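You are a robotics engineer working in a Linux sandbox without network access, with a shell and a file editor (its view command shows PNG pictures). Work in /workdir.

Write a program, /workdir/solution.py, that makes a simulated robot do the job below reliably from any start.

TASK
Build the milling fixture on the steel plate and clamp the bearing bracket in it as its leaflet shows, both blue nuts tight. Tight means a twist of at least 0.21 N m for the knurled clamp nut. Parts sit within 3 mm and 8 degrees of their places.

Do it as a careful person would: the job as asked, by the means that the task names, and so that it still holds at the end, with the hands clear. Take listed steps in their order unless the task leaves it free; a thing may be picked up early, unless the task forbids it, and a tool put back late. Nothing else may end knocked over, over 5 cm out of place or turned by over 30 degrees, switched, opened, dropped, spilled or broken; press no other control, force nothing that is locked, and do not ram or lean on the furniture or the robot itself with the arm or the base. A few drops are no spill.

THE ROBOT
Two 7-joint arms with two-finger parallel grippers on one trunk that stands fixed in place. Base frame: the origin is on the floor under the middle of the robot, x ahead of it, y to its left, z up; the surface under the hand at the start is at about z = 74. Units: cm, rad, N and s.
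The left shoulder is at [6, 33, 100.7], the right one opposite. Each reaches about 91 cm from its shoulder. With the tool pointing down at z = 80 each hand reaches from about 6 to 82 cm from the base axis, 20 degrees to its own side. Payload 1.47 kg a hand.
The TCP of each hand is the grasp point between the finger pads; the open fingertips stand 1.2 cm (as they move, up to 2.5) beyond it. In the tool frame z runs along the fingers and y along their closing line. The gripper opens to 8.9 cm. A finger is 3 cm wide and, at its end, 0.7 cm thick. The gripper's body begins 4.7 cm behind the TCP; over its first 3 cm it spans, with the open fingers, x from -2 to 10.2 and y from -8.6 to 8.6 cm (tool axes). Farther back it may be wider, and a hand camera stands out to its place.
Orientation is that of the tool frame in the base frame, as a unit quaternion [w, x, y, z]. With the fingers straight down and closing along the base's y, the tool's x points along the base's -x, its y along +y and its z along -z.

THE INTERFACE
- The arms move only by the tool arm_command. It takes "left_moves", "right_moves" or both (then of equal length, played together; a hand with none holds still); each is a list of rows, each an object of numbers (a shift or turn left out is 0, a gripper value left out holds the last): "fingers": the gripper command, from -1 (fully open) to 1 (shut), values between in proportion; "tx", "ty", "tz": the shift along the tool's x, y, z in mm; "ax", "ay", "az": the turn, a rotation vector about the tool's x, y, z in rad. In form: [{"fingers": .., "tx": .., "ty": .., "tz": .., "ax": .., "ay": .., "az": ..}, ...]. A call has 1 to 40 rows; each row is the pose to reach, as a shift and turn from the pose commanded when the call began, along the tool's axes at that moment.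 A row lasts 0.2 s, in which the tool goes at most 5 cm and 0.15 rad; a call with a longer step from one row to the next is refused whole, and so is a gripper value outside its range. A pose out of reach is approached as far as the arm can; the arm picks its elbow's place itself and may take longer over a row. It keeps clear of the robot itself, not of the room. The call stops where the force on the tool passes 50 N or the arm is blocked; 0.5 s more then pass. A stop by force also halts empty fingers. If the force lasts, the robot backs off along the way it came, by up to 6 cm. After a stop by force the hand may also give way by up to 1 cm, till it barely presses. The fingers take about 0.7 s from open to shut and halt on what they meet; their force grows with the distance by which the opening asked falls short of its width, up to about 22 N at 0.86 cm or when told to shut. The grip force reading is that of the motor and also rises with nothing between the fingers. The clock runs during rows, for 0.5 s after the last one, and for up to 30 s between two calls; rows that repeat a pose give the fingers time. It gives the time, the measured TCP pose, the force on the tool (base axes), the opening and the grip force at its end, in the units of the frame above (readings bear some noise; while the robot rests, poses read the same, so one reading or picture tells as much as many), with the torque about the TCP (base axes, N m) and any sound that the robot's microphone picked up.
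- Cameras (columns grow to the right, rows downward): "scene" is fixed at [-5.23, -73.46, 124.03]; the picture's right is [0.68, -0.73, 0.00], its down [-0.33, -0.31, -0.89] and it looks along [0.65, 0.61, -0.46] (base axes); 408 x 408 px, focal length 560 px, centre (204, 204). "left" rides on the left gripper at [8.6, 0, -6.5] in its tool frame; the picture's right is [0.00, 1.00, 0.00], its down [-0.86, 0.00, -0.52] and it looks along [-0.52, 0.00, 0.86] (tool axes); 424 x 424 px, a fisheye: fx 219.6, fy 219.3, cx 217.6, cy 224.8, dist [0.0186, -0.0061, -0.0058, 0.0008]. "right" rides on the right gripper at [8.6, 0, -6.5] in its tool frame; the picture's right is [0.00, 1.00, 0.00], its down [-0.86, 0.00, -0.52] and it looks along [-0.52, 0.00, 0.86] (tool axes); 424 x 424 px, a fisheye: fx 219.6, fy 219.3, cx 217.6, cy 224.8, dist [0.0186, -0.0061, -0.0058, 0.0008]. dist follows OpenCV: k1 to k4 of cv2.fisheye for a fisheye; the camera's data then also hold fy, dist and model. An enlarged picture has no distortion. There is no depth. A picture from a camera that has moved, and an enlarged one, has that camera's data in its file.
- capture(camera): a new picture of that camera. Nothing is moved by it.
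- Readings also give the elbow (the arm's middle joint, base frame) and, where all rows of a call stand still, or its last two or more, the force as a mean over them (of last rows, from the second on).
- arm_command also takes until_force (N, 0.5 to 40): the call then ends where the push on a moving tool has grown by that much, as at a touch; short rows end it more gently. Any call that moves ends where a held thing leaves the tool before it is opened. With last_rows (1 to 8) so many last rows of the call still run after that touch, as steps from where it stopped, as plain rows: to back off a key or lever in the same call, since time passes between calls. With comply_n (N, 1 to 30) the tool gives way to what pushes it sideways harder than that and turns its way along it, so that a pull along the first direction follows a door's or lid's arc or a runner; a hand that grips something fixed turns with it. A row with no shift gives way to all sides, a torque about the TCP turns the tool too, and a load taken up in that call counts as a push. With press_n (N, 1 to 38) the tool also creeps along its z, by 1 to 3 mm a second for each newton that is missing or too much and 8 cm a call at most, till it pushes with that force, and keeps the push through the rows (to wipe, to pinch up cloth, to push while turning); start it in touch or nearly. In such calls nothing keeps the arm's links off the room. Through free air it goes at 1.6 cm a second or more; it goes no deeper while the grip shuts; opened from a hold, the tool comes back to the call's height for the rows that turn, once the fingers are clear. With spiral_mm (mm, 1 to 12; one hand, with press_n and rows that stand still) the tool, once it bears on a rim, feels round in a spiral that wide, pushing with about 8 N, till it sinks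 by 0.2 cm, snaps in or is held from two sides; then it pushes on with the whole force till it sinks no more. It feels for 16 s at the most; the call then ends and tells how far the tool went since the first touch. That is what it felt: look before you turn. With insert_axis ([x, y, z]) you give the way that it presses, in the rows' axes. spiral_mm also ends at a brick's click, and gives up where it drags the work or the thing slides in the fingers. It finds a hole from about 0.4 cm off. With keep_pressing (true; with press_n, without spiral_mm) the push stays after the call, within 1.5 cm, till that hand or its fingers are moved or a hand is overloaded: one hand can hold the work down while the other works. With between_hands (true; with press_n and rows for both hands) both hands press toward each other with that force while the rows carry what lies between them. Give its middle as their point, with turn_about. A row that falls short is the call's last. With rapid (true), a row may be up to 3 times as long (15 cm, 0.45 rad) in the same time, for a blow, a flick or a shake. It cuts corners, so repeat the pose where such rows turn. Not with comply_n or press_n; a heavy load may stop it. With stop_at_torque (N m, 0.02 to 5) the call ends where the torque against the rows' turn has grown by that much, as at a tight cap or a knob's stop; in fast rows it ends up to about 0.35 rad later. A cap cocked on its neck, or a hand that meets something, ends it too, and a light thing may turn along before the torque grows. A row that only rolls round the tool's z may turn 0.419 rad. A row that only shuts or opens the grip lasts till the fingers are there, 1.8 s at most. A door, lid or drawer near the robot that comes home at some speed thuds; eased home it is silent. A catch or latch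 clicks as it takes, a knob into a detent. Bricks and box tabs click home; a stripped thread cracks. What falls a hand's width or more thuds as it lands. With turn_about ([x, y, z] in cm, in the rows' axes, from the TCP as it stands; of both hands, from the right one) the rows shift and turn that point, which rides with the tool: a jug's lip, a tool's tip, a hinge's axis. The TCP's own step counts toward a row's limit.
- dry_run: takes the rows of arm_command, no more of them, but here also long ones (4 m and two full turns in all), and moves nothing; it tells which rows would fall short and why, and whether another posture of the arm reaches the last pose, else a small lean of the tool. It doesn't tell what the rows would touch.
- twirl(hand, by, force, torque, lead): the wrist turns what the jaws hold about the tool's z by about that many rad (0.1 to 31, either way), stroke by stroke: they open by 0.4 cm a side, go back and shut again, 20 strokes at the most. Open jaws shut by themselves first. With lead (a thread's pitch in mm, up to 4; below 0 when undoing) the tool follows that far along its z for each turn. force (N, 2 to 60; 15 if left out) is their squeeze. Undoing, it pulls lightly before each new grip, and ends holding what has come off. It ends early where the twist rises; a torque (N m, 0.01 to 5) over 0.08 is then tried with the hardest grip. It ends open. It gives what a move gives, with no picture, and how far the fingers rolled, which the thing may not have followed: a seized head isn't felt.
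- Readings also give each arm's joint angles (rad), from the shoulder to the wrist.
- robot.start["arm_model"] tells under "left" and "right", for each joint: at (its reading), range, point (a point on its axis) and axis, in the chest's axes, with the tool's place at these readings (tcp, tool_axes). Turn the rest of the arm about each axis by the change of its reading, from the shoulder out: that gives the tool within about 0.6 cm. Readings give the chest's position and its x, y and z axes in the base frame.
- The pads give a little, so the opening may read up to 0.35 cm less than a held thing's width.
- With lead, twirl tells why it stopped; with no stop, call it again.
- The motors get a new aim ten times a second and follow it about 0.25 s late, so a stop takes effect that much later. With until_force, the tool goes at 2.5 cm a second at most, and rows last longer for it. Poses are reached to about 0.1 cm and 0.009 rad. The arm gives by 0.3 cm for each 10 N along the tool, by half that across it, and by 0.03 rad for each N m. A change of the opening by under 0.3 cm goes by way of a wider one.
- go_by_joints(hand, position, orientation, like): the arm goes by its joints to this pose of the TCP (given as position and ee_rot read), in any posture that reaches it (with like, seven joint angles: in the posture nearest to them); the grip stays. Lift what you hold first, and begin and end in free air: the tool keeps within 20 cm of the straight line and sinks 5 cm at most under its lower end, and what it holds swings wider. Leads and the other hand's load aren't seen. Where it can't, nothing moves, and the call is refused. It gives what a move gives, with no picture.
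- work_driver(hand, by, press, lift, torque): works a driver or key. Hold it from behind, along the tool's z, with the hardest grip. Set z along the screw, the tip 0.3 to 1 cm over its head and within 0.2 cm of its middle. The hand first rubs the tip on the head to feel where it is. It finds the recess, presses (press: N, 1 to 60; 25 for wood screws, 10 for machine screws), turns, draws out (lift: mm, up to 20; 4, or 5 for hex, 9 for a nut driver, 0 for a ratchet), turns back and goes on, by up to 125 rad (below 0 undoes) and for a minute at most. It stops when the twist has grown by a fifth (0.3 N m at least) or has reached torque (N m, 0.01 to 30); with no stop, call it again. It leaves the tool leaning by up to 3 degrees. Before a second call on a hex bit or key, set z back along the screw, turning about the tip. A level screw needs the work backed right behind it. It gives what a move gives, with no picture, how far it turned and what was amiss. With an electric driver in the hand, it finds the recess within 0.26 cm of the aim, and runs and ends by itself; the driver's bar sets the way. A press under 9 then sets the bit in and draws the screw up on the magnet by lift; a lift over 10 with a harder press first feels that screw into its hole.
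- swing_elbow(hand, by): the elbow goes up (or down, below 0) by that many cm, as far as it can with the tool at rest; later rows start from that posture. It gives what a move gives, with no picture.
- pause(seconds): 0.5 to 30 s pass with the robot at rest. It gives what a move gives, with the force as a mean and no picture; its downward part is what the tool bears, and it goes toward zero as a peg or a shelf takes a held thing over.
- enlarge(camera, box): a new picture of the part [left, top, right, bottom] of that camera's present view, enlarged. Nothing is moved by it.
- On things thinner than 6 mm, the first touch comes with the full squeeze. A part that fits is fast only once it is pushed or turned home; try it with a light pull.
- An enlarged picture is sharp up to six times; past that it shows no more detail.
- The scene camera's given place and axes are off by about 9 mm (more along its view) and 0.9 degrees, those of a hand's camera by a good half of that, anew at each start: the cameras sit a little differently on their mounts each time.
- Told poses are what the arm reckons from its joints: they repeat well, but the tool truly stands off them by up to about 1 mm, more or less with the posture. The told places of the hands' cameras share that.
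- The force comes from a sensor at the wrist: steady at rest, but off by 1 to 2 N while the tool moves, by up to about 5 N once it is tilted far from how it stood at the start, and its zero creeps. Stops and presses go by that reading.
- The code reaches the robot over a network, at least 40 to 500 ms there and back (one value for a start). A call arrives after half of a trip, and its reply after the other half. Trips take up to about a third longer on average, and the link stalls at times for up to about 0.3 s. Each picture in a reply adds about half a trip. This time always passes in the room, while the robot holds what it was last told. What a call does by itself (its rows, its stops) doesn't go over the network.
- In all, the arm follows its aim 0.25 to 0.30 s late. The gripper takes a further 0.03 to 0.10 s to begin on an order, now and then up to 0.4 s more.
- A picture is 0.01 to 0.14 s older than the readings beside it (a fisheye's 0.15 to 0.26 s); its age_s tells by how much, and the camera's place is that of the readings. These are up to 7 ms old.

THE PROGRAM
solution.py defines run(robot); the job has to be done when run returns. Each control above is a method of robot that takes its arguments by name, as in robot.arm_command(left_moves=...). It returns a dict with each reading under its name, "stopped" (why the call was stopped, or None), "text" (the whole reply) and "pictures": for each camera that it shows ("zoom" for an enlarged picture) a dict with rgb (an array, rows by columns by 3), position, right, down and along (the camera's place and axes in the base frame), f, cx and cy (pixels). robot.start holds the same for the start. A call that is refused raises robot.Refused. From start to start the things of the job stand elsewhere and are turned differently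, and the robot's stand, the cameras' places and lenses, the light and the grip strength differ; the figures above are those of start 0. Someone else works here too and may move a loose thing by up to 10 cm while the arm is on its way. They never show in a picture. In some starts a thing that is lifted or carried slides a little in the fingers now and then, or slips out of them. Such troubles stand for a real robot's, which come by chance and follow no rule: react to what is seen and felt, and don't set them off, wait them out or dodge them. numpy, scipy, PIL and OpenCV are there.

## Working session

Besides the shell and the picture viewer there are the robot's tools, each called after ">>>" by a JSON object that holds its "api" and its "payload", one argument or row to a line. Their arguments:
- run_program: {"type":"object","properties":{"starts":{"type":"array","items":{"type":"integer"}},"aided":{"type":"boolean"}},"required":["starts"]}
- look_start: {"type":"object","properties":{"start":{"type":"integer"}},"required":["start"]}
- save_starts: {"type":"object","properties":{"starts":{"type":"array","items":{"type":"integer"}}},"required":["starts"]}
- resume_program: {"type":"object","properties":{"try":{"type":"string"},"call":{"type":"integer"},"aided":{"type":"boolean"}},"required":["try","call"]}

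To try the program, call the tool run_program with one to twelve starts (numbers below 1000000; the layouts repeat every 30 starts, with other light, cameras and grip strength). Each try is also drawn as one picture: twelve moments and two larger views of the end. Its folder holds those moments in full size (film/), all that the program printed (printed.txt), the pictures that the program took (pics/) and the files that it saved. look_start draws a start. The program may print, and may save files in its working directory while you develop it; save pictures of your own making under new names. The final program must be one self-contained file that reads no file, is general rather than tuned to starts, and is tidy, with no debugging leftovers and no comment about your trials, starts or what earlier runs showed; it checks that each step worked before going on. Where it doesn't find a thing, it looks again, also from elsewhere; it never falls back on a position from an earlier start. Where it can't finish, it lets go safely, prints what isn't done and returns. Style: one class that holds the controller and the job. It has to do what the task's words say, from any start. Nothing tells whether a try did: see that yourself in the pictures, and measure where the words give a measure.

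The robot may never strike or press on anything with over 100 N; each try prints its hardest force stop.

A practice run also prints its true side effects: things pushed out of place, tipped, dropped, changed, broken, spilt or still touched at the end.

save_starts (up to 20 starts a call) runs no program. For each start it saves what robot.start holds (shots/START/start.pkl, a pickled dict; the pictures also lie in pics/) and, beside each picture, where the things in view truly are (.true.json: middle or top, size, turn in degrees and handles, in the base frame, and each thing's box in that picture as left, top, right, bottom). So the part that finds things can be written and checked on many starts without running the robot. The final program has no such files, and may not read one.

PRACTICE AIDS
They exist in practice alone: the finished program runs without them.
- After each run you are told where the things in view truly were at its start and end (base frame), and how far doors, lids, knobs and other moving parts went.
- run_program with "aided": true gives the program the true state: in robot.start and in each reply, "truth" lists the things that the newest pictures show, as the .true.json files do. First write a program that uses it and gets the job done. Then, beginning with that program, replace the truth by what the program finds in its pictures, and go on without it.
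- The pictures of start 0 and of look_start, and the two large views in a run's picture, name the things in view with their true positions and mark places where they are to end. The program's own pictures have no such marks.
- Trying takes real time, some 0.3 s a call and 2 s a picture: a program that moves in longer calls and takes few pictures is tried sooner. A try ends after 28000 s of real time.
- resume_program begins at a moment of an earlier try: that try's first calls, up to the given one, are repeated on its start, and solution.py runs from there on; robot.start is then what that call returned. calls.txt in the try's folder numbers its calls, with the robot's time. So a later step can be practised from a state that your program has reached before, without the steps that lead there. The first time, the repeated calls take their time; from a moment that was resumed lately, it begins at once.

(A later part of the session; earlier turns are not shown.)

>>> {"api": "run_program", "payload": {
  "starts": [360,373,362,366,370,381,384,368,375,378,388,385],
  "aided": true
}}

```text
start 360: the program ran to its end; ended at 1154 s after 596 calls; force stops 0; side effects: none; picture: runs/022_start360/film.png
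truly, at the start (base frame, cm): rest pad middle [51.7, 5.2, 76.1], turned -72.0 degrees; rest pad middle [44.3, 10.4, 76.1], turned -47.0 degrees; rest pad middle [60.3, 26.5, 75.3], turned 18.0 degrees; locating pin middle [75.6, 11.8, 74.7], turned -90.0 degrees; locating pin middle [49.3, 0.7, 76.9], turned -32.0 degrees; heel post middle [72.2, 27.4, 76.2], turned -82.0 degrees; heel post middle [39.1, 2.5, 76.2], turned -123.0 degrees; bearing bracket middle [42.7, -39.3, 76.5], turned -170.0 degrees; clamping strap middle [40.7, -26.1, 75.1], turned -81.0 degrees; thick washer middle [55.0, -26.0, 75.9], turned -90.0 degrees; clamping strap middle [60.6, -37.9, 75.4], turned -170.0 degrees; thick washer middle [55.0, -31.5, 75.9], turned -90.0 degrees; knurled clamp nut middle [49.3, -23.3, 75.7], turned 111.0 degrees; knurled clamp nut middle [43.8, -10.9, 75.7], turned 163.0 degrees; fixture kit board middle [57.0, -8.0, 75.2], turned -90.0 degrees; fixture plate middle [62.0, -8.0, 78.3], turned -90.0 degrees
truly, at the end (base frame, cm): rest pad middle [60.4, -3.9, 76.9], turned -21.0 degrees; rest pad middle [63.8, -3.9, 76.9], turned -47.0 degrees; rest pad middle [62.1, -11.9, 76.9], turned -22.0 degrees; locating pin middle [60.3, -6.7, 77.7], turned -79.0 degrees; locating pin middle [63.9, -9.1, 77.7], turned -37.0 degrees; heel post middle [62.1, -18.5, 77.8], turned -158.0 degrees; heel post middle [62.1, 2.7, 77.8], turned -138.0 degrees; bearing bracket middle [62.1, -7.9, 79.9], turned -89.0 degrees; clamping strap middle [62.1, -15.7, 79.8], turned -89.0 degrees; thick washer middle [62.1, -15.4, 80.7], turned -88.0 degrees; clamping strap middle [62.0, -0.1, 79.8], turned 89.0 degrees; thick washer middle [62.1, -0.5, 80.7], turned -61.0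 degrees; knurled clamp nut middle [62.1, -15.3, 81.9], turned 108.0 degrees; knurled clamp nut middle [62.1, -0.5, 81.9], turned 168.0 degrees; fixed jaw middle [66.0, 49.2, 75.1], turned 92.0 degrees; sliding jaw middle [66.0, 42.8, 75.1], turned 92.0 degrees
Twist measured on the nuts (N m): 0.41, 0.42.
placed 14 cpu 240 events 1

start 373: the program ran to its end; ended at 1444 s after 691 calls; force stops 0; side effects: none; picture: runs/022_start373/film.png
truly, at the start (base frame, cm): rest pad middle [49.9, 32.2, 75.3], turned 51.0 degrees; rest pad middle [49.9, 4.1, 76.1], turned 94.0 degrees; rest pad middle [62.7, 33.4, 75.3], turned -18.0 degrees; locating pin middle [73.3, 20.5, 76.9], turned -105.0 degrees; locating pin middle [80.3, 21.3, 74.7], turned 90.0 degrees; heel post middle [73.1, 17.1, 77.0], turned 81.0 degrees; heel post middle [57.1, 31.9, 75.2], turned -9.0 degrees; bearing bracket middle [50.0, 17.2, 76.5], turned 102.0 degrees; clamping strap middle [65.4, -22.3, 75.4], turned 116.0 degrees; thick washer middle [60.0, -21.0, 75.9], turned -90.0 degrees; clamping strap middle [68.3, -34.1, 75.4], turned -64.0 degrees; thick washer middle [60.0, -26.5, 75.9], turned -90.0 degrees; knurled clamp nut middle [51.8, -9.4, 75.7], turned -76.0 degrees; knurled clamp nut middle [56.3, -4.2, 75.7], turned 77.0 degrees; sliding jaw middle [71.0, 47.8, 75.1], turned 92.0 degrees; fixture kit board middle [62.0, -3.0, 75.2], turned -90.0 degrees
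truly, at the end (base frame, cm): rest pad middle [65.3, 1.0, 76.9], turned 71.0 degrees; rest pad middle [67.0, -7.0, 76.9], turned 109.0 degrees; rest pad middle [68.7, 1.0, 76.9], turned -34.0 degrees; locating pin middle [68.8, -4.2, 77.7], turned -61.0 degrees; locating pin middle [65.2, -1.7, 77.7], turned -176.0 degrees; heel post middle [67.0, 7.6, 77.8], turned 21.0 degrees; heel post middle [67.0, -13.5, 77.7], turned 81.0 degrees; bearing bracket middle [67.1, -2.9, 79.9], turned 90.0 degrees; clamping strap middle [67.0, -10.7, 79.8], turned -90.0 degrees; thick washer middle [67.0, 4.4, 80.7], turned -72.0 degrees; clamping strap middle [67.1, 4.8, 79.8], turned 91.0 degrees; thick washer middle [66.9, -10.4, 80.7], turned -70.0 degrees; knurled clamp nut middle [67.0, 4.4, 81.9], turned -72.0 degrees; knurled clamp nut middle [67.0, -10.4, 81.9], turned 77.0 degrees; fixed jaw middle [71.0, 54.2, 75.1], turned 92.0 degrees; sliding jaw middle [71.0, 47.8, 75.1], turned 92.0 degrees
Twist measured on the nuts (N m): 0.36, 0.54.
placed 14 cpu 248 events 1

start 362: the program ran to its end; ended at 1172 s after 572 calls; force stops 0; side effects: none; picture: runs/022_start362/film.png
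truly, at the start (base frame, cm): rest pad middle [44.1, 31.6, 75.3], turned -160.0 degrees; rest pad middle [70.8, 27.9, 76.1], turned 88.0 degrees; rest pad middle [67.4, 12.5, 76.1], turned 11.0 degrees; locating pin middle [70.7, 14.4, 76.9], turned 14.0 degrees; locating pin middle [48.7, 30.6, 76.9], turned -157.0 degrees; heel post middle [51.3, 36.3, 76.2], turned 2.0 degrees; heel post middle [69.8, 18.5, 77.0], turned 143.0 degrees; bearing bracket middle [48.8, 3.7, 76.5], turned 77.0 degrees; clamping strap middle [41.1, -33.8, 75.1], turned 77.0 degrees; thick washer middle [55.0, -21.0, 75.9], turned -90.0 degrees; clamping strap middle [51.4, -34.9, 75.4], turned 108.0 degrees; thick washer middle [55.0, -26.5, 75.9], turned -90.0 degrees; knurled clamp nut middle [61.0, -36.7, 75.7], turned -152.0 degrees; knurled clamp nut middle [45.1, -10.0, 75.7], turned 147.0 degrees; fixture kit board middle [57.0, -3.0, 75.2], turned -90.0 degrees; fixture plate middle [62.0, -3.0, 78.3], turned -90.0 degrees
truly, at the end (base frame, cm): rest pad middle [63.8, 1.1, 76.9], turned 171.0 degrees; rest pad middle [60.4, 1.0, 76.9], turned 108.0 degrees; rest pad middle [62.0, -7.0, 76.9], turned 31.0 degrees; locating pin middle [60.3, -1.7, 77.7], turned -61.0 degrees; locating pin middle [63.9, -4.1, 77.8], turned 169.0 degrees; heel post middle [62.1, 7.7, 77.7], turned -57.0 degrees; heel post middle [62.1, -13.5, 77.8], turned 89.0 degrees; bearing bracket middle [62.1, -2.9, 79.9], turned 90.0 degrees; clamping strap middle [62.1, -10.7, 79.8], turned -90.0 degrees; thick washer middle [62.1, 4.4, 80.7], turned -74.0 degrees; clamping strap middle [62.2, 4.8, 79.8], turned 90.0 degrees; thick washer middle [62.0, -10.4, 80.7], turned -70.0 degrees; knurled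 clamp nut middle [62.1, -10.3, 81.9], turned -138.0 degrees; knurled clamp nut middle [62.1, 4.5, 81.9], turned 148.0 degrees; fixed jaw middle [66.0, 54.2, 75.1], turned 92.0 degrees; sliding jaw middle [66.0, 47.8, 75.1], turned 92.0 degrees
Twist measured on the nuts (N m): 0.39, 0.35.
placed 14 cpu 190 events 0

start 366: the program ran to its end; ended at 1479 s after 844 calls; force stops 0; side effects: none; picture: runs/022_start366/film.png
truly, at the start (base frame, cm): rest pad middle [49.6, 23.4, 74.9], turned -103.0 degrees; rest pad middle [74.4, 45.7, 75.3], turned 108.0 degrees; rest pad middle [55.7, 32.4, 76.1], turned -113.0 degrees; locating pin middle [62.9, 18.1, 76.9], turned 20.0 degrees; locating pin middle [68.7, 45.8, 76.1], turned 80.0 degrees; heel post middle [79.8, 28.5, 75.8], turned -90.0 degrees; heel post middle [68.5, 41.7, 76.2], turned 3.0 degrees; bearing bracket middle [54.7, 10.6, 76.5], turned 4.0 degrees; clamping strap middle [69.0, -24.5, 75.4], turned 39.0 degrees; thick washer middle [65.0, -11.0, 75.9], turned -90.0 degrees; clamping strap middle [77.3, -21.7, 75.4], turned -53.0 degrees; thick washer middle [65.0, -16.5, 75.9], turned -90.0 degrees; knurled clamp nut middle [51.1, -23.2, 75.0], turned 143.0 degrees; knurled clamp nut middle [61.7, -24.7, 75.7], turned 166.0 degrees; fixture kit board middle [67.0, 7.0, 75.2], turned -90.0 degrees; fixture plate middle [72.0, 7.0, 78.3], turned -90.0 degrees
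truly, at the end (base frame, cm): rest pad middle [72.0, 2.9, 76.9], turned 55.0 degrees; rest pad middle [70.3, 10.9, 76.9], turned 109.0 degrees; rest pad middle [73.7, 10.9, 76.9], turned -133.0 degrees; locating pin middle [73.8, 5.7, 77.7], turned 15.0 degrees; locating pin middle [70.1, 8.1, 77.7], turned 149.0 degrees; heel post middle [72.0, -3.7, 77.8], turned -52.0 degrees; heel post middle [71.9, 17.5, 77.8], turned -75.0 degrees; bearing bracket middle [71.9, 6.9, 79.9], turned 91.0 degrees; clamping strap middle [71.9, 14.6, 79.8], turned 89.0 degrees; thick washer middle [71.9, 14.3, 80.7], turned -73.0 degrees; clamping strap middle [71.9, -0.9, 79.8], turned -89.0 degrees; thick washer middle [71.9, -0.5, 80.7], turned -77.0 degrees; knurled clamp nut middle [71.9, 14.3, 81.9], turned 128.0 degrees; knurled clamp nut middle [72.0, -0.5, 81.9], turned 164.0 degrees; sliding jaw middle [76.0, 57.8, 75.1], turned 92.0 degrees; fixed jaw middle [76.0, 64.2, 75.1], turned 92.0 degrees
Twist measured on the nuts (N m): 0.40, 0.38.
placed 14 cpu 261 events 0

start 370: the program ran to its end; ended at 1342 s after 695 calls; force stops 0; side effects: none; picture: runs/022_start370/film.png
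truly, at the start (base frame, cm): rest pad middle [81.6, -11.6, 76.1], turned 88.0 degrees; rest pad middle [53.7, -8.9, 76.1], turned 119.0 degrees; rest pad middle [52.5, 13.4, 76.1], turned -178.0 degrees; locating pin middle [70.8, 2.2, 75.6], turned -7.0 degrees; locating pin middle [58.7, 7.0, 76.9], turned -16.0 degrees; heel post middle [58.7, 17.7, 77.0], turned -174.0 degrees; heel post middle [57.2, -12.0, 77.0], turned -92.0 degrees; bearing bracket middle [57.6, -0.7, 76.5], turned 169.0 degrees; clamping strap middle [62.6, -43.1, 75.4], turned 86.0 degrees; thick washer middle [65.0, -31.0, 75.9], turned -90.0 degrees; clamping strap middle [79.7, -36.6, 75.4], turned 58.0 degrees; thick washer middle [65.0, -36.5, 75.9], turned -90.0 degrees; knurled clamp nut middle [56.4, -20.8, 75.7], turned -139.0 degrees; knurled clamp nut middle [74.3, -48.4, 75.3], turned 140.0 degrees; fixture plate middle [72.0, -13.0, 78.3], turned -90.0 degrees; fixture kit board middle [67.0, -13.0, 75.2], turned -90.0 degrees
truly, at the end (base frame, cm): rest pad middle [72.0, -17.0, 76.9], turned 128.0 degrees; rest pad middle [73.8, -9.0, 76.9], turned 69.0 degrees; rest pad middle [70.4, -9.0, 76.9], turned 167.0 degrees; locating pin middle [70.3, -11.9, 77.7], turned 78.0 degrees; locating pin middle [73.8, -14.3, 77.8], turned -13.0 degrees; heel post middle [72.0, -23.6, 77.8], turned -154.0 degrees; heel post middle [72.1, -2.4, 77.7], turned -25.0 degrees; bearing bracket middle [72.1, -13.1, 79.9], turned 89.0 degrees; clamping strap middle [72.1, -5.4, 79.8], turned 91.0 degrees; thick washer middle [72.0, -5.7, 80.7], turned -69.0 degrees; clamping strap middle [72.1, -20.8, 79.8], turned -90.0 degrees; thick washer middle [72.0, -20.5, 80.7], turned -85.0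 degrees; knurled clamp nut middle [72.1, -5.6, 81.9], turned -121.0 degrees; knurled clamp nut middle [72.0, -20.4, 81.9], turned -135.0 degrees; fixed jaw middle [76.0, 44.2, 75.1], turned 92.0 degrees
Twist measured on the nuts (N m): 0.42, 0.35.
placed 14 cpu 195 events 0

start 381: the program ran to its end; ended at 1411 s after 780 calls; force stops 0; side effects: none; picture: runs/022_start381/film.png
truly, at the start (base frame, cm): rest pad middle [74.0, 22.6, 76.1], turned -28.0 degrees; rest pad middle [61.5, 28.5, 76.1], turned 78.0 degrees; rest pad middle [63.8, 44.9, 75.3], turned -36.0 degrees; locating pin middle [59.3, 24.0, 76.9], turned 28.0 degrees; locating pin middle [55.6, 18.5, 76.1], turned 53.0 degrees; heel post middle [85.4, 26.3, 77.0], turned -29.0 degrees; heel post middle [74.3, 45.1, 76.2], turned -125.0 degrees; bearing bracket middle [58.1, 3.3, 76.5], turned 38.0 degrees; clamping strap middle [74.1, -20.4, 75.4], turned -96.0 degrees; thick washer middle [70.0, -11.0, 75.9], turned -90.0 degrees; clamping strap middle [58.8, -8.9, 75.4], turned -102.0 degrees; thick washer middle [70.0, -16.5, 75.9], turned -90.0 degrees; knurled clamp nut middle [69.1, -21.9, 75.7], turned -150.0 degrees; knurled clamp nut middle [61.7, 16.3, 75.7], turned -71.0 degrees
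truly, at the end (base frame, cm): rest pad middle [75.4, 10.8, 76.9], turned 72.0 degrees; rest pad middle [78.8, 10.8, 76.9], turned 53.0 degrees; rest pad middle [77.0, 2.8, 76.9], turned 152.0 degrees; locating pin middle [78.9, 5.6, 77.7], turned 22.0 degrees; locating pin middle [75.3, 8.1, 77.7], turned 92.0 degrees; heel post middle [77.0, -3.8, 77.8], turned -12.0 degrees; heel post middle [77.1, 17.5, 77.8], turned 169.0 degrees; bearing bracket middle [77.1, 6.9, 79.9], turned 90.0 degrees; clamping strap middle [77.1, -0.9, 79.8], turned -90.0 degrees; thick washer middle [77.1, 14.2, 80.7], turned -71.0 degrees; clamping strap middle [77.1, 14.7, 79.8], turned 90.0 degrees; thick washer middle [77.0, -0.5, 80.7], turned -75.0 degrees; knurled clamp nut middle [77.0, -0.6, 81.9], turned -147.0 degrees; knurled clamp nut middle [77.1, 14.2, 81.9], turned -57.0 degrees; sliding jaw middle [81.0, 57.8, 75.1], turned 92.0 degrees; fixed jaw middle [81.0, 64.2, 75.1], turned 92.0 degrees
Twist measured on the nuts (N m): 0.39, 0.31.
placed 14 cpu 220 events 0

start 384: the program ran to its end; ended at 1958 s after 1025 calls; force stops 0; side effects: none; picture: runs/022_start384/film.png
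truly, at the start (base frame, cm): rest pad middle [52.8, 10.0, 76.1], turned 155.0 degrees; rest pad middle [48.6, 8.6, 75.3], turned 127.0 degrees; rest pad middle [75.8, 36.5, 75.3], turned -31.0 degrees; locating pin middle [69.8, 38.3, 76.1], turned -98.0 degrees; locating pin middle [82.7, 12.2, 76.1], turned -111.0 degrees; heel post middle [51.5, 19.4, 76.2], turned -48.0 degrees; heel post middle [64.1, 38.3, 76.2], turned -95.0 degrees; bearing bracket middle [57.2, -1.2, 76.5], turned -36.0 degrees; clamping strap middle [81.2, -17.5, 75.4], turned 80.0 degrees; thick washer middle [65.0, -16.0, 75.9], turned -90.0 degrees; clamping strap middle [71.2, -31.2, 75.4], turned 87.0 degrees; thick washer middle [65.0, -21.5, 75.9], turned -90.0 degrees; knurled clamp nut middle [64.7, -25.5, 75.7], turned 107.0 degrees; knurled clamp nut middle [51.0, -15.1, 75.0], turned -155.0 degrees; fixture kit board middle [67.0, 2.0, 75.2], turned -90.0 degrees; fixture plate middle [72.0, 2.0, 78.3], turned -90.0 degrees
truly, at the end (base frame, cm): rest pad middle [70.2, 6.1, 76.9], turned -153.0 degrees; rest pad middle [73.7, 6.1, 76.9], turned 137.0 degrees; rest pad middle [72.0, -1.9, 76.9], turned 167.0 degrees; locating pin middle [73.8, 1.0, 77.8], turned -134.0 degrees; locating pin middle [70.2, 3.4, 77.8], turned 169.0 degrees; heel post middle [71.9, 12.7, 77.7], turned -99.0 degrees; heel post middle [72.0, -8.5, 77.8], turned -116.0 degrees; bearing bracket middle [72.0, 2.2, 79.9], turned -91.0 degrees; clamping strap middle [71.9, -5.7, 79.8], turned -89.0 degrees; thick washer middle [72.0, 9.5, 80.7], turned -67.0 degrees; clamping strap middle [72.0, 9.8, 79.8], turned 90.0 degrees; thick washer middle [71.9, -5.2, 80.7], turned -148.0 degrees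; knurled clamp nut middle [71.9, -5.3, 81.9], turned 126.0 degrees; knurled clamp nut middle [71.9, 9.5, 81.9], turned 177.0 degrees; fixed jaw middle [76.0, 59.2, 75.1], turned 92.0 degrees; sliding jaw middle [76.0, 52.8, 75.1], turned 92.0 degrees
Twist measured on the nuts (N m): 0.35, 0.44.
placed 14 cpu 315 events 5

start 368: the program ran to its end; ended at 1033 s after 634 calls; force stops 0; side effects: none; picture: runs/022_start368/film.png
truly, at the start (base frame, cm): rest pad middle [52.6, 24.7, 76.1], turned -77.0 degrees; rest pad middle [45.7, 15.2, 75.3], turned 128.0 degrees; rest pad middle [79.2, 27.5, 75.3], turned -95.0 degrees; locating pin middle [75.0, 38.0, 76.1], turned 1.0 degrees; locating pin middle [75.0, 32.4, 76.9], turned -45.0 degrees; heel post middle [67.5, 41.0, 76.2], turned -40.0 degrees; heel post middle [74.9, 24.5, 77.0], turned -23.0 degrees; bearing bracket middle [54.4, 6.5, 76.5], turned -77.0 degrees; clamping strap middle [68.0, -31.1, 75.4], turned -37.0 degrees; thick washer middle [60.0, -16.0, 75.9], turned -90.0 degrees; clamping strap middle [48.0, -20.0, 75.4], turned 0.0 degrees; thick washer middle [60.0, -21.5, 75.9], turned -90.0 degrees; knurled clamp nut middle [46.1, 5.3, 75.3], turned -96.0 degrees; knurled clamp nut middle [48.2, -7.9, 75.7], turned -143.0 degrees; fixture plate middle [67.0, 2.0, 78.3], turned -90.0 degrees; fixture kit board middle [62.0, 2.0, 75.2], turned -90.0 degrees
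truly, at the end (base frame, cm): rest pad middle [68.7, 5.9, 76.9], turned -92.0 degrees; rest pad middle [65.3, 5.9, 76.9], turned 177.0 degrees; rest pad middle [67.0, -2.1, 76.9], turned -154.0 degrees; locating pin middle [65.2, 3.1, 77.7], turned -84.0 degrees; locating pin middle [68.8, 0.7, 77.7], turned -71.0 degrees; heel post middle [67.1, 12.6, 77.8], turned -125.0 degrees; heel post middle [67.0, -8.7, 77.8], turned -111.0 degrees; bearing bracket middle [67.1, 1.9, 79.9], turned -90.0 degrees; clamping strap middle [67.0, -5.8, 79.8], turned -90.0 degrees; thick washer middle [67.0, -5.4, 80.7], turned -57.0 degrees; clamping strap middle [67.1, 9.7, 79.8], turned 90.0 degrees; thick washer middle [67.0, 9.3, 80.7], turned -65.0 degrees; knurled clamp nut middle [67.0, -5.4, 81.9], turned 110.0 degrees; knurled clamp nut middle [67.0, 9.3, 81.9], turned -101.0 degrees; fixed jaw middle [71.0, 59.2, 75.1], turned 92.0 degrees; sliding jaw middle [71.0, 52.8, 75.1], turned 92.0 degrees
Twist measured on the nuts (N m): 0.36, 0.46.
placed 14 cpu 180 events 0

start 375: the program ran to its end; ended at 1451 s after 759 calls; force stops 0; side effects: none; picture: runs/022_start375/film.png
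truly, at the start (base frame, cm): rest pad middle [48.8, 21.9, 76.1], turned 158.0 degrees; rest pad middle [60.5, 37.9, 75.3], turned 139.0 degrees; rest pad middle [39.6, 0.6, 74.9], turned -104.0 degrees; locating pin middle [69.3, 28.2, 76.9], turned -103.0 degrees; locating pin middle [75.0, 18.7, 74.7], turned 82.0 degrees; heel post middle [48.1, 38.1, 76.2], turned 30.0 degrees; heel post middle [66.3, 36.9, 76.2], turned -11.0 degrees; bearing bracket middle [43.9, 11.3, 76.5], turned -21.0 degrees; clamping strap middle [69.8, -31.3, 75.4], turned -5.0 degrees; thick washer middle [55.0, -16.0, 75.9], turned -90.0 degrees; clamping strap middle [41.9, -12.6, 75.4], turned -127.0 degrees; thick washer middle [55.0, -21.5, 75.9], turned -90.0 degrees; knurled clamp nut middle [44.1, -28.6, 75.7], turned -127.0 degrees; knurled clamp nut middle [51.2, -28.2, 75.7], turned -173.0 degrees; fixture kit board middle [57.0, 2.0, 75.2], turned -90.0 degrees; fixture plate middle [62.0, 2.0, 78.3], turned -90.0 degrees
truly, at the end (base frame, cm): rest pad middle [60.3, 6.0, 76.9], turned 162.0 degrees; rest pad middle [63.8, 6.0, 76.9], turned 114.0 degrees; rest pad middle [62.0, -2.0, 76.9], turned -178.0 degrees; locating pin middle [63.8, 0.7, 77.7], turned -132.0 degrees; locating pin middle [60.2, 3.2, 77.7], turned 32.0 degrees; heel post middle [62.0, -8.6, 77.8], turned -49.0 degrees; heel post middle [62.1, 12.6, 77.8], turned -71.0 degrees; bearing bracket middle [62.0, 2.0, 79.9], turned -91.0 degrees; clamping strap middle [62.1, 9.8, 79.8], turned 90.0 degrees; thick washer middle [61.9, -5.4, 80.7], turned -78.0 degrees; clamping strap middle [62.0, -5.7, 79.8], turned -90.0 degrees; thick washer middle [62.1, 9.3, 80.7], turned -88.0 degrees;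 knurled clamp nut middle [62.0, -5.4, 81.9], turned -112.0 degrees; knurled clamp nut middle [62.0, 9.4, 81.9], turned -158.0 degrees; fixed jaw middle [66.0, 59.2, 75.1], turned 92.0 degrees; sliding jaw middle [66.0, 52.8, 75.1], turned 92.0 degrees
Twist measured on the nuts (N m): 0.34, 0.32.
placed 14 cpu 246 events 0

start 378: the program ran to its end; ended at 1372 s after 789 calls; force stops 0; side effects: none; picture: runs/022_start378/film.png
truly, at the start (base frame, cm): rest pad middle [38.2, 16.9, 75.3], turned -169.0 degrees; rest pad middle [66.0, 37.4, 75.3], turned -119.0 degrees; rest pad middle [71.7, 14.0, 76.1], turned 59.0 degrees; locating pin middle [58.0, 38.6, 76.1], turned 104.0 degrees; locating pin middle [39.1, 9.1, 76.1], turned -106.0 degrees; heel post middle [66.4, 41.2, 76.2], turned 162.0 degrees; heel post middle [51.3, 6.3, 77.0], turned -135.0 degrees; bearing bracket middle [43.3, 31.1, 76.5], turned -106.0 degrees; clamping strap middle [39.4, -1.9, 74.6], turned -77.0 degrees; thick washer middle [55.0, -16.0, 75.9], turned -90.0 degrees; clamping strap middle [66.2, -32.1, 75.3], turned 156.0 degrees; thick washer middle [55.0, -21.5, 75.9], turned -90.0 degrees; knurled clamp nut middle [48.5, -12.2, 75.7], turned -114.0 degrees; knurled clamp nut middle [42.9, -21.8, 75.7], turned -115.0 degrees; fixture kit board middle [57.0, 2.0, 75.2], turned -90.0 degrees; fixture plate middle [62.0, 2.0, 78.3], turned -90.0 degrees
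truly, at the end (base frame, cm): rest pad middle [61.8, -1.8, 76.9], turned 46.0 degrees; rest pad middle [60.1, 6.1, 76.9], turned -163.0 degrees; rest pad middle [63.6, 6.1, 76.9], turned 8.0 degrees; locating pin middle [60.1, 3.4, 77.7], turned 12.0 degrees; locating pin middle [63.7, 1.0, 77.7], turned -107.0 degrees; heel post middle [61.9, -8.4, 77.8], turned 72.0 degrees; heel post middle [61.8, 12.8, 77.8], turned -164.0 degrees; bearing bracket middle [61.9, 2.2, 79.9], turned -90.0 degrees; clamping strap middle [61.8, 10.0, 79.8], turned 90.0 degrees; thick washer middle [61.8, -5.2, 80.7], turned -78.0 degrees; clamping strap middle [61.9, -5.5, 79.8], turned -89.0 degrees; thick washer middle [61.8, 9.5, 80.7], turned -52.0 degrees; knurled clamp nut middle [61.9, 9.6, 81.9], turned -89.0 degrees; knurled clamp nut middle [61.8, -5.2, 81.9], turned -90.0 degrees; sliding jaw middle [66.0, 52.8, 75.1], turned 92.0 degrees; fixed jaw middle [66.0, 59.2, 75.1], turned 92.0 degrees
Twist measured on the nuts (N m): 0.33, 0.40.
placed 14 cpu 260 events 0

start 388: the program ran to its end; ended at 1279 s after 805 calls; force stops 0; side effects: none; picture: runs/022_start388/film.png
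truly, at the start (base frame, cm): rest pad middle [57.7, 26.8, 75.3], turned 140.0 degrees; rest pad middle [48.5, 10.4, 76.1], turned -150.0 degrees; rest pad middle [48.9, 0.3, 76.1], turned 86.0 degrees; locating pin middle [70.9, 31.1, 76.1], turned 162.0 degrees; locating pin middle [80.6, 18.9, 74.7], turned -93.0 degrees; heel post middle [52.4, 10.8, 77.0], turned -22.0 degrees; heel post middle [50.4, 5.0, 77.0], turned -69.0 degrees; bearing bracket middle [53.5, -8.0, 76.5], turned -86.0 degrees; clamping strap middle [72.3, -26.0, 75.4], turned 36.0 degrees; thick washer middle [60.0, -26.0, 75.9], turned -90.0 degrees; clamping strap middle [49.3, -19.9, 75.4], turned -90.0 degrees; thick washer middle [60.0, -31.5, 75.9], turned -90.0 degrees; knurled clamp nut middle [45.8, -7.6, 75.0], turned 8.0 degrees; knurled clamp nut middle [72.5, -40.7, 75.7], turned -7.0 degrees; fixture kit board middle [62.0, -8.0, 75.2], turned -90.0 degrees; fixture plate middle [67.0, -8.0, 78.3], turned -90.0 degrees
truly, at the end (base frame, cm): rest pad middle [67.1, -12.0, 76.9], turned 107.0 degrees; rest pad middle [68.8, -4.0, 76.9], turned 145.0 degrees; rest pad middle [65.4, -4.0, 76.9], turned 66.0 degrees; locating pin middle [68.9, -9.2, 77.7], turned 130.0 degrees; locating pin middle [65.3, -6.8, 77.7], turned -33.0 degrees; heel post middle [67.1, 2.6, 77.8], turned 8.0 degrees; heel post middle [67.1, -18.6, 77.7], turned -54.0 degrees; bearing bracket middle [67.1, -8.0, 79.9], turned -90.0 degrees; clamping strap middle [67.2, -0.2, 79.8], turned 90.0 degrees; thick washer middle [67.1, -15.4, 80.7], turned -85.0 degrees; clamping strap middle [67.2, -15.8, 79.8], turned -90.0 degrees; thick washer middle [67.1, -0.7, 80.7], turned -50.0 degrees;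 knurled clamp nut middle [67.1, -15.4, 81.9], turned -1.0 degrees; knurled clamp nut middle [67.1, -0.6, 81.9], turned 86.0 degrees; fixed jaw middle [71.0, 49.2, 75.1], turned 92.0 degrees; sliding jaw middle [71.0, 42.8, 75.1], turned 92.0 degrees
Twist measured on the nuts (N m): 0.35, 0.48.
placed 14 cpu 213 events 1

start 385: the program ran to its end; ended at 1058 s after 654 calls; force stops 0; side effects: none; picture: runs/022_start385/film.png
truly, at the start (base frame, cm): rest pad middle [68.3, 13.3, 76.1], turned 93.0 degrees; rest pad middle [49.6, 7.4, 76.1], turned 66.0 degrees; rest pad middle [72.5, -6.5, 75.3], turned -147.0 degrees; locating pin middle [46.2, 28.9, 76.1], turned -154.0 degrees; locating pin middle [50.2, -16.6, 76.9], turned 52.0 degrees; heel post middle [71.6, -0.9, 77.0], turned 161.0 degrees; heel post middle [42.5, 7.4, 77.0], turned 176.0 degrees; bearing bracket middle [42.4, -7.7, 76.5], turned 1.0 degrees; clamping strap middle [68.9, -26.6, 75.4], turned -175.0 degrees; thick washer middle [55.0, -26.0, 75.9], turned -90.0 degrees; clamping strap middle [56.0, -39.0, 75.4], turned -73.0 degrees; thick washer middle [55.0, -31.5, 75.9], turned -90.0 degrees; knurled clamp nut middle [40.5, -35.5, 74.9], turned 166.0 degrees; knurled clamp nut middle [65.6, -43.0, 75.3], turned -72.0 degrees; fixture plate middle [62.0, -8.0, 78.3], turned -90.0 degrees; fixture kit board middle [57.0, -8.0, 75.2], turned -90.0 degrees
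truly, at the end (base frame, cm): rest pad middle [62.1, -11.9, 76.9], turned 13.0 degrees; rest pad middle [63.9, -3.9, 76.9], turned 1.0 degrees; rest pad middle [60.5, -3.9, 76.9], turned -132.0 degrees; locating pin middle [60.4, -6.7, 77.7], turned 116.0 degrees; locating pin middle [64.0, -9.1, 77.7], turned 61.0 degrees; heel post middle [62.2, -18.5, 77.7], turned -164.0 degrees; heel post middle [62.2, 2.7, 77.7], turned 146.0 degrees; bearing bracket middle [62.2, -7.9, 79.9], turned -90.0 degrees; clamping strap middle [62.2, -15.7, 79.8], turned -90.0 degrees; thick washer middle [62.1, -15.3, 80.7], turned -87.0 degrees; clamping strap middle [62.2, -0.1, 79.8], turned 91.0 degrees; thick washer middle [62.2, -0.5, 80.7], turned -59.0 degrees; knurled clamp nut middle [62.1, -0.5, 81.9], turned -140.0 degrees; knurled clamp nut middle [62.1, -15.3, 81.9], turned 28.0 degrees; fixed jaw middle [66.0, 49.2, 75.1], turned 92.0 degrees; sliding jaw middle [66.0, 42.8, 75.1], turned 92.0 degrees
Twist measured on the nuts (N m): 0.32, 0.39.
placed 14 cpu 194 events 0
```

```bash
cd /workdir; for d in runs/022_*; do echo "== $d"; grep '!!' $d/log.txt | cut -c1-200; grep 'shows_in_place .*trueT' $d/log.txt | grep -v 'trueT[0-3]$' | cut -c1-160 | head -5; grep -h 'ODD' $d/log.txt | grep -v 'stops so far.: [0-9]*}$' | grep -i -E 'sound|thud|crack' | cut -c1-200 | head -5; done
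```

```text
== runs/022_start360
[ 670 c345] !! pick strap[ 40.8  -26.08  75.03] T25 right cost 3.7 w7.9 tool [ 40.22 -26.14  76.33   0.16   0.44   0.02] rest [48.99 -0.07 75.4 ] T0 RAISED the clamping strap is not as it was
== runs/022_start362
== runs/022_start366
== runs/022_start368
== runs/022_start370
== runs/022_start373
[ 822 c394] !! pick strap[ 65.33 -22.27  75.39] T0 right cost 0.7 w2.4 tool [ 65.35 -22.29  77.55  -1.12   0.    -0.  ] rest - RAISED the fingers missed the clamping strap
== runs/022_start375
== runs/022_start378
== runs/022_start381
== runs/022_start384
[ 372 c203] !! carry [71.95 -2.1  76.9 ] T0 2.0 0.0 RAISED the rest pad slipped out of the fingers
[ 393 c219] !! pick pad[74.22 22.77 77.78] T0 left cost 1.4 w1.8 tool [73.83 22.88 80.64 -0.26  0.17 -0.  ] rest - RAISED the rest pad is not as it was
[ 518 c288] !! carry [71.95 -2.1  76.9 ] T0 2.0 0.0 RAISED the rest pad slipped out of the fingers
[ 623 c338] !! carry [58.94  7.88 76.1 ] T0 1.5 0.0 RAISED the rest pad slipped out of the fingers
[ 802 c445] !! carry [71.96 -8.7  77.75] T0 2.0 0.0 RAISED the arm cannot bring the heel post there
== runs/022_start385
== runs/022_start388
[ 471 c264] !! reach_for pin[56.06  1.89 75.55] T90 left cost 3.8 w1.0 tool [54.64  0.49 77.72  0.79  0.7  -0.01] rest - RAISED the arm cannot take the locating pin that way
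```

View /workdir/runs/022_start360/film.png

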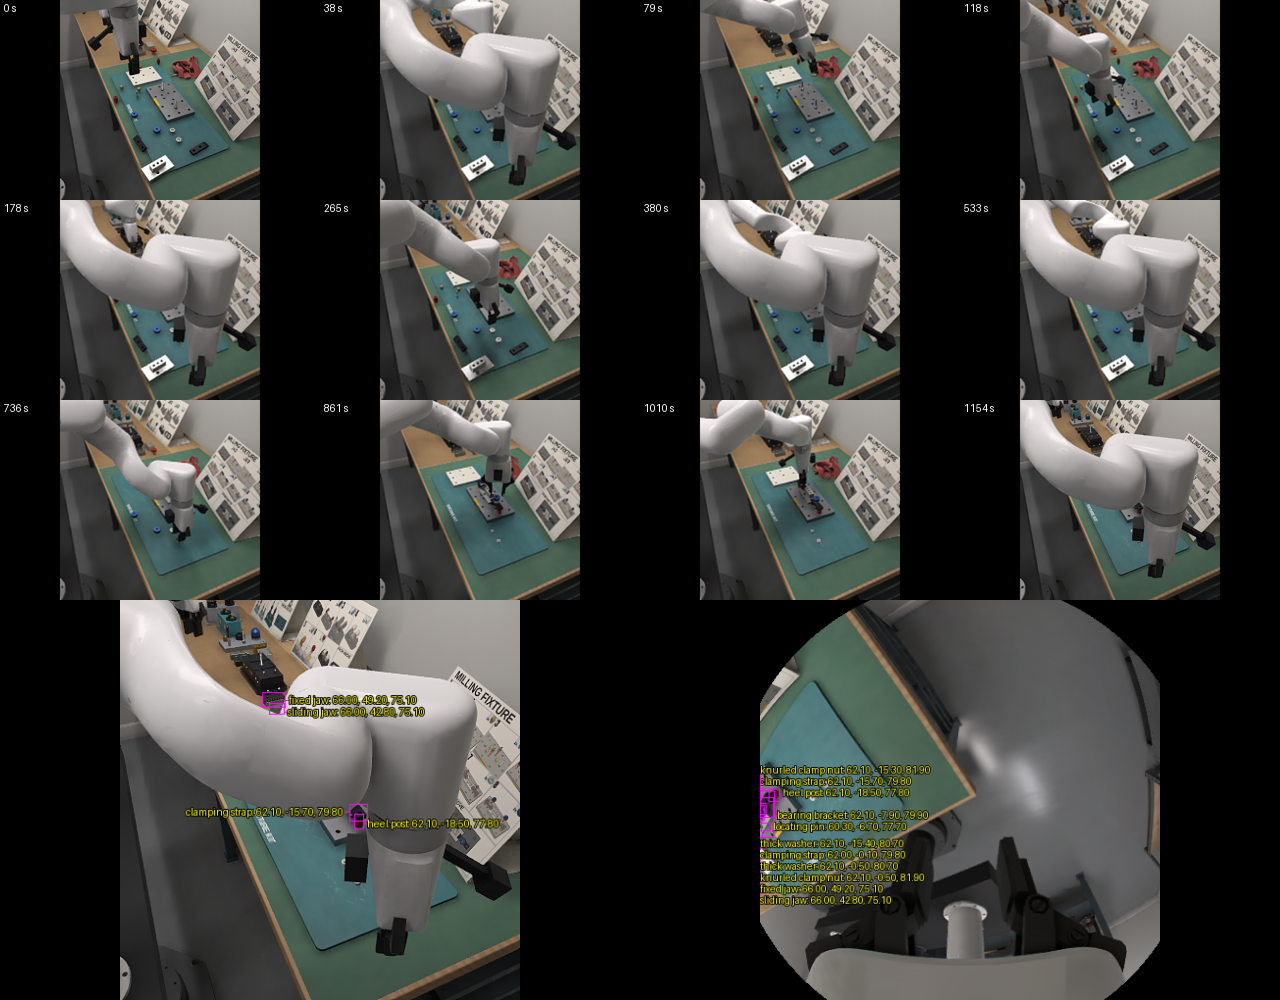

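```bash
cd /workdir; f(){ grep -v "ODD {'stops so far': [0-9]*}" runs/022_start$1/log.txt | grep -B$3 -A$4 -m1 -F "$2" | cut -c1-210; echo ------; }; f 373 '!! pick strap' 22 16; f 360 '!! pick strap' 14 12
```

```text
[ 790 c380] plate_as_seen => [66.97 -3.01 76.77] T0 shift [ 0.08 -0.02 -0.03] rot [-0.03  0.01  0.06] cpu0.3
[ 790 c380] aim [66.94  4.74 79.69] T0 => [66.98  4.26 82.02] T170 course [66.98  4.26 82.02  1.57  0.17 -0.  ] cpu0.0
[ 794 c382]      arm_command {'until_force': 6} -> [67.06  4.29 82.11] F [0.2 0.1 0.5] M [0.   0.05 0.02] w 2.39 g 28.2 | stopped in row 31 (right hand): the force on the tool changed by as mu
[ 804 c385]    shows#220 shows_in_place strap [66.99  4.79 79.74] T0 0.76 /0.82  err [-0.11 -0.01 -0.06] trueT0
[ 804 c385]    shows#221 shows_in_place strap [66.99  4.79 79.74] T0 0.76 /0.82  err [-0.11 -0.01 -0.06] trueT0
[ 804 c385]    shows#222 shows_in_place strap [66.99  4.79 79.75] T0 0.76 /0.82  err [-0.11 -0.01 -0.05] trueT0
[ 804 c385]    shows#223 shows_in_place strap [66.99  4.79 79.79] T180 0.66 /0.71  err [-0.11 -0.01 -0.01] trueT0
[ 804 c385]    shows#224 shows_in_place strap [66.99  4.74 79.71] T179 0.56 /0.61  err [-0.11 -0.06 -0.09] trueT0
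[ 804 c385]    shows#225 shows_in_place strap [66.99  4.8  79.74] T1 0.45 /0.50  err [-0.11 -0.   -0.06] trueT0
[ 804 c385] shows_in_place strap[66.86  4.76 79.73] T0 => True  cpu0.3
[ 804 c385] insert [-7.75  0.    2.92] T0 =>   cpu1.8
[ 804 c385] advance strap [-7.75  0.    2.92] T0 => True  cpu4.6
[ 804 c385] saved state 385
[ 804 c385] plan strap [7.75 0.   2.92] T0 => strap[ 65.35 -22.29  75.41] T0 right cost 0.7 w2.4 tool [ 65.35 -22.29  77.55  -1.12   0.    -0.  ] rest -  cpu1.1
[ 814 c389]    shows#226 reach_for strap [ 65.33 -22.27  75.39] T0 0.78 /0.90  err [-0.17  0.03 -0.01] trueT0
[ 814 c389]    shows#227 reach_for strap [ 65.33 -22.27  75.39] T0 0.78 /0.90  err [-0.17  0.03 -0.01] trueT0
[ 814 c389]    shows#228 reach_for strap [ 65.33 -22.26  75.37] T0 0.79 /0.91  err [-0.17  0.04 -0.03] trueT0
[ 814 c389]    shows#229 reach_for strap [ 65.33 -22.26  75.37] T180 0.63 /0.75  err [-0.17  0.04 -0.03] trueT0
[ 814 c389]    shows#230 reach_for strap [ 65.33 -22.27  75.35] T180 0.47 /0.59  err [-0.17  0.03 -0.05] trueT0
[ 814 c389]    shows#231 reach_for strap [ 65.32 -22.27  75.4 ] T1 0.41 /0.53  err [-0.18  0.03 -0.  ] trueT0
[ 816 c391]      arm_command {'until_force': 6} -> [ 65.3  -22.25  77.49] F [-0.2 -0.3  0.2] M [ 0.05 -0.03  0.  ] w 3.47 g 0.1 | None
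[ 818 c391] reach_for strap[ 65.33 -22.27  75.39] T0 right cost 0.7 w2.4 tool [ 65.35 -22.29  77.55  -1.12   0.    -0.  ] rest - => [ 65.33 -22.26  80.03] T180  cpu0.5
[ 822 c394] !! pick strap[ 65.33 -22.27  75.39] T0 right cost 0.7 w2.4 tool [ 65.35 -22.29  77.55  -1.12   0.    -0.  ] rest - RAISED the fingers missed the clamping strap
[ 838 c406]    shows#232 identify strap [ 64.76 -30.23  75.35] T0 0.77 /0.89  err [-0.14 -0.03 -0.05] trueT0
[ 838 c406]    shows#233 identify strap [ 64.78 -30.23  75.36] T179 0.69 /0.81  err [-0.12 -0.03 -0.04] trueT0
[ 838 c406]    shows#234 identify strap [ 64.77 -30.23  75.33] T179 0.46 /0.58  err [-0.13 -0.03 -0.07] trueT0
[ 838 c406]    shows#235 identify strap [ 64.75 -30.22  75.31] T1 0.42 /0.54  err [-0.15 -0.02 -0.09] trueT0
[ 838 c406]    shows#236 identify strap [ 64.77 -30.23  75.41] T0 0.76 /0.88  err [-0.13 -0.03  0.01] trueT0
[ 838 c406] identify strap [ 64.78 -30.04  75.8 ] =>   cpu13.0
[ 838 c406] search strap [7.75 0.   2.92] T0 =>   cpu13.7
[ 838 c406] plan strap [7.75 0.   2.92] T0 => strap[ 64.77 -30.23  75.41] T0 right cost 0.7 w2.4 tool [ 64.77 -30.23  77.55  -1.15   0.    -0.  ] rest -  cpu1.3
[ 857 c410]    shows#237 reach_for strap [ 64.77 -30.22  75.39] T0 0.81 /0.93  err [-0.13 -0.02 -0.01] trueT0
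[ 857 c410]    shows#238 reach_for strap [ 64.77 -30.22  75.39] T0 0.81 /0.93  err [-0.13 -0.02 -0.01] trueT0
[ 857 c410]    shows#239 reach_for strap [ 64.76 -30.21  75.36] T0 0.81 /0.93  err [-0.14 -0.01 -0.04] trueT0
[ 857 c410]    shows#240 reach_for strap [ 64.76 -30.21  75.36] T180 0.67 /0.79  err [-0.14 -0.01 -0.04] trueT0
[ 857 c410]    shows#241 reach_for strap [ 64.76 -30.22  75.34] T180 0.49 /0.61  err [-0.14 -0.02 -0.06] trueT0
[ 857 c410]    shows#242 reach_for strap [ 64.76 -30.21  75.39] T1 0.42 /0.54  err [-0.14 -0.01 -0.01] trueT0
[ 859 c412]      arm_command {'until_force': 6} -> [ 64.72 -30.18  77.53] F [ 0.6 -0.1  0.8] M [0.02 0.09 0.  ] w 3.47 g 0.0 | None
[ 861 c412] reach_for strap[ 64.77 -30.22  75.39] T0 right cost 0.7 w2.4 tool [ 64.77 -30.23  77.55  -1.15   0.    -0.  ] rest - => [ 64.76 -30.21  80.03] T180  cpu0.5
------
[ 650 c338]    shows#200 shows_in_place strap [62.06 -0.2  79.74] T1 0.50 /0.57  err [ 0.06  0.1  -0.06] trueT0
[ 650 c338] shows_in_place strap[61.99 -0.23 79.72] T0 => True  cpu0.4
[ 650 c338] insert [-7.75  0.    2.92] T0 =>   cpu2.0
[ 650 c338] advance strap [-7.75  0.    2.92] T0 => True  cpu12.1
[ 650 c338] saved state 338
[ 650 c338] plan strap [7.75 0.   2.92] T0 => strap[ 40.82 -26.01  75.04] T25 right cost 3.7 w7.9 tool [ 40.22 -26.14  76.33   0.16   0.44   0.02] rest [48.99 -0.07 75.4 ] T0  cpu7.8
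[ 665 c342]    shows#201 reach_for strap [ 40.8  -26.08  75.03] T25 0.56 /0.68  err [ 0.1   0.02 -0.07] trueT25
[ 665 c342]    shows#202 reach_for strap [ 40.8  -26.08  75.03] T25 0.56 /0.68  err [ 0.1   0.02 -0.07] trueT25
[ 665 c342]    shows#203 reach_for strap [ 40.78 -26.07  74.99] T24 0.58 /0.70  err [ 0.08  0.03 -0.11] trueT25
[ 665 c342]    shows#204 reach_for strap [ 40.79 -26.07  75.01] T155 0.50 /0.61  err [ 0.09  0.03 -0.09] trueT25
[ 665 c342]    shows#205 reach_for strap [ 40.8  -26.1   75.02] T155 0.34 /0.46  err [ 0.1  -0.   -0.08] trueT25
[ 665 c342]    shows#206 reach_for strap [ 40.81 -26.12  75.03] T25 0.25 /0.34 LOW err [ 0.11 -0.02 -0.07] trueT25
[ 667 c344]      arm_command {'until_force': 6} -> [ 40.19 -26.29  78.25] F [-0.8 -0.6  0.3] M [ 0.05 -0.11  0.07] w 8.88 g 0.0 | stopped in row 5 (right hand): the arm was blocked (arm near the robot
[ 670 c345] reach_for strap[ 40.8  -26.08  75.03] T25 right cost 3.7 w7.9 tool [ 40.22 -26.14  76.33   0.16   0.44   0.02] rest [48.99 -0.07 75.4 ] T0 =>   cpu0.5
[ 670 c345] !! pick strap[ 40.8  -26.08  75.03] T25 right cost 3.7 w7.9 tool [ 40.22 -26.14  76.33   0.16   0.44   0.02] rest [48.99 -0.07 75.4 ] T0 RAISED the clamping strap is not as it was
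[ 683 c357]    shows#207 identify strap [ 40.81 -26.02  75.04] T25 0.62 /0.73  err [ 0.11  0.08 -0.06] trueT25
[ 683 c357]    shows#208 identify strap [ 40.83 -26.01  75.06] T155 0.54 /0.65  err [ 0.13  0.09 -0.04] trueT25
[ 683 c357]    shows#209 identify strap [ 40.8  -26.04  75.  ] T155 0.38 /0.49  err [ 0.1   0.06 -0.1 ] trueT25
[ 683 c357]    shows#210 identify strap [ 40.77 -26.06  75.01] T24 0.27 /0.36 LOW err [ 0.07  0.04 -0.09] trueT25
[ 683 c357]    shows#211 identify strap [ 40.81 -26.02  75.04] T25 0.62 /0.73  err [ 0.11  0.08 -0.06] trueT25
[ 683 c357] identify strap [ 40.87 -26.2   75.  ] =>   cpu13.0
[ 683 c357] search strap [7.75 0.   2.92] T0 =>   cpu13.5
[ 683 c357] plan strap [7.75 0.   2.92] T0 => strap[ 40.81 -26.02  75.04] T25 right cost 4.0 w2.4 tool [ 40.01 -25.58  77.28   1.73   0.02  -0.31] rest -  cpu1.3
[ 703 c361]    shows#212 reach_for strap [ 40.85 -26.03  75.04] T24 0.60 /0.72  err [ 0.15  0.07 -0.06] trueT25
[ 703 c361]    shows#213 reach_for strap [ 40.85 -26.03  75.04] T24 0.60 /0.72  err [ 0.15  0.07 -0.06] trueT25
[ 703 c361]    shows#214 reach_for strap [ 40.85 -26.04  75.03] T23 0.63 /0.75  err [ 0.15  0.06 -0.07] trueT25
[ 703 c361]    shows#215 reach_for strap [ 40.85 -26.    75.02] T157 0.59 /0.71  err [ 0.15  0.1  -0.08] trueT25
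------
```

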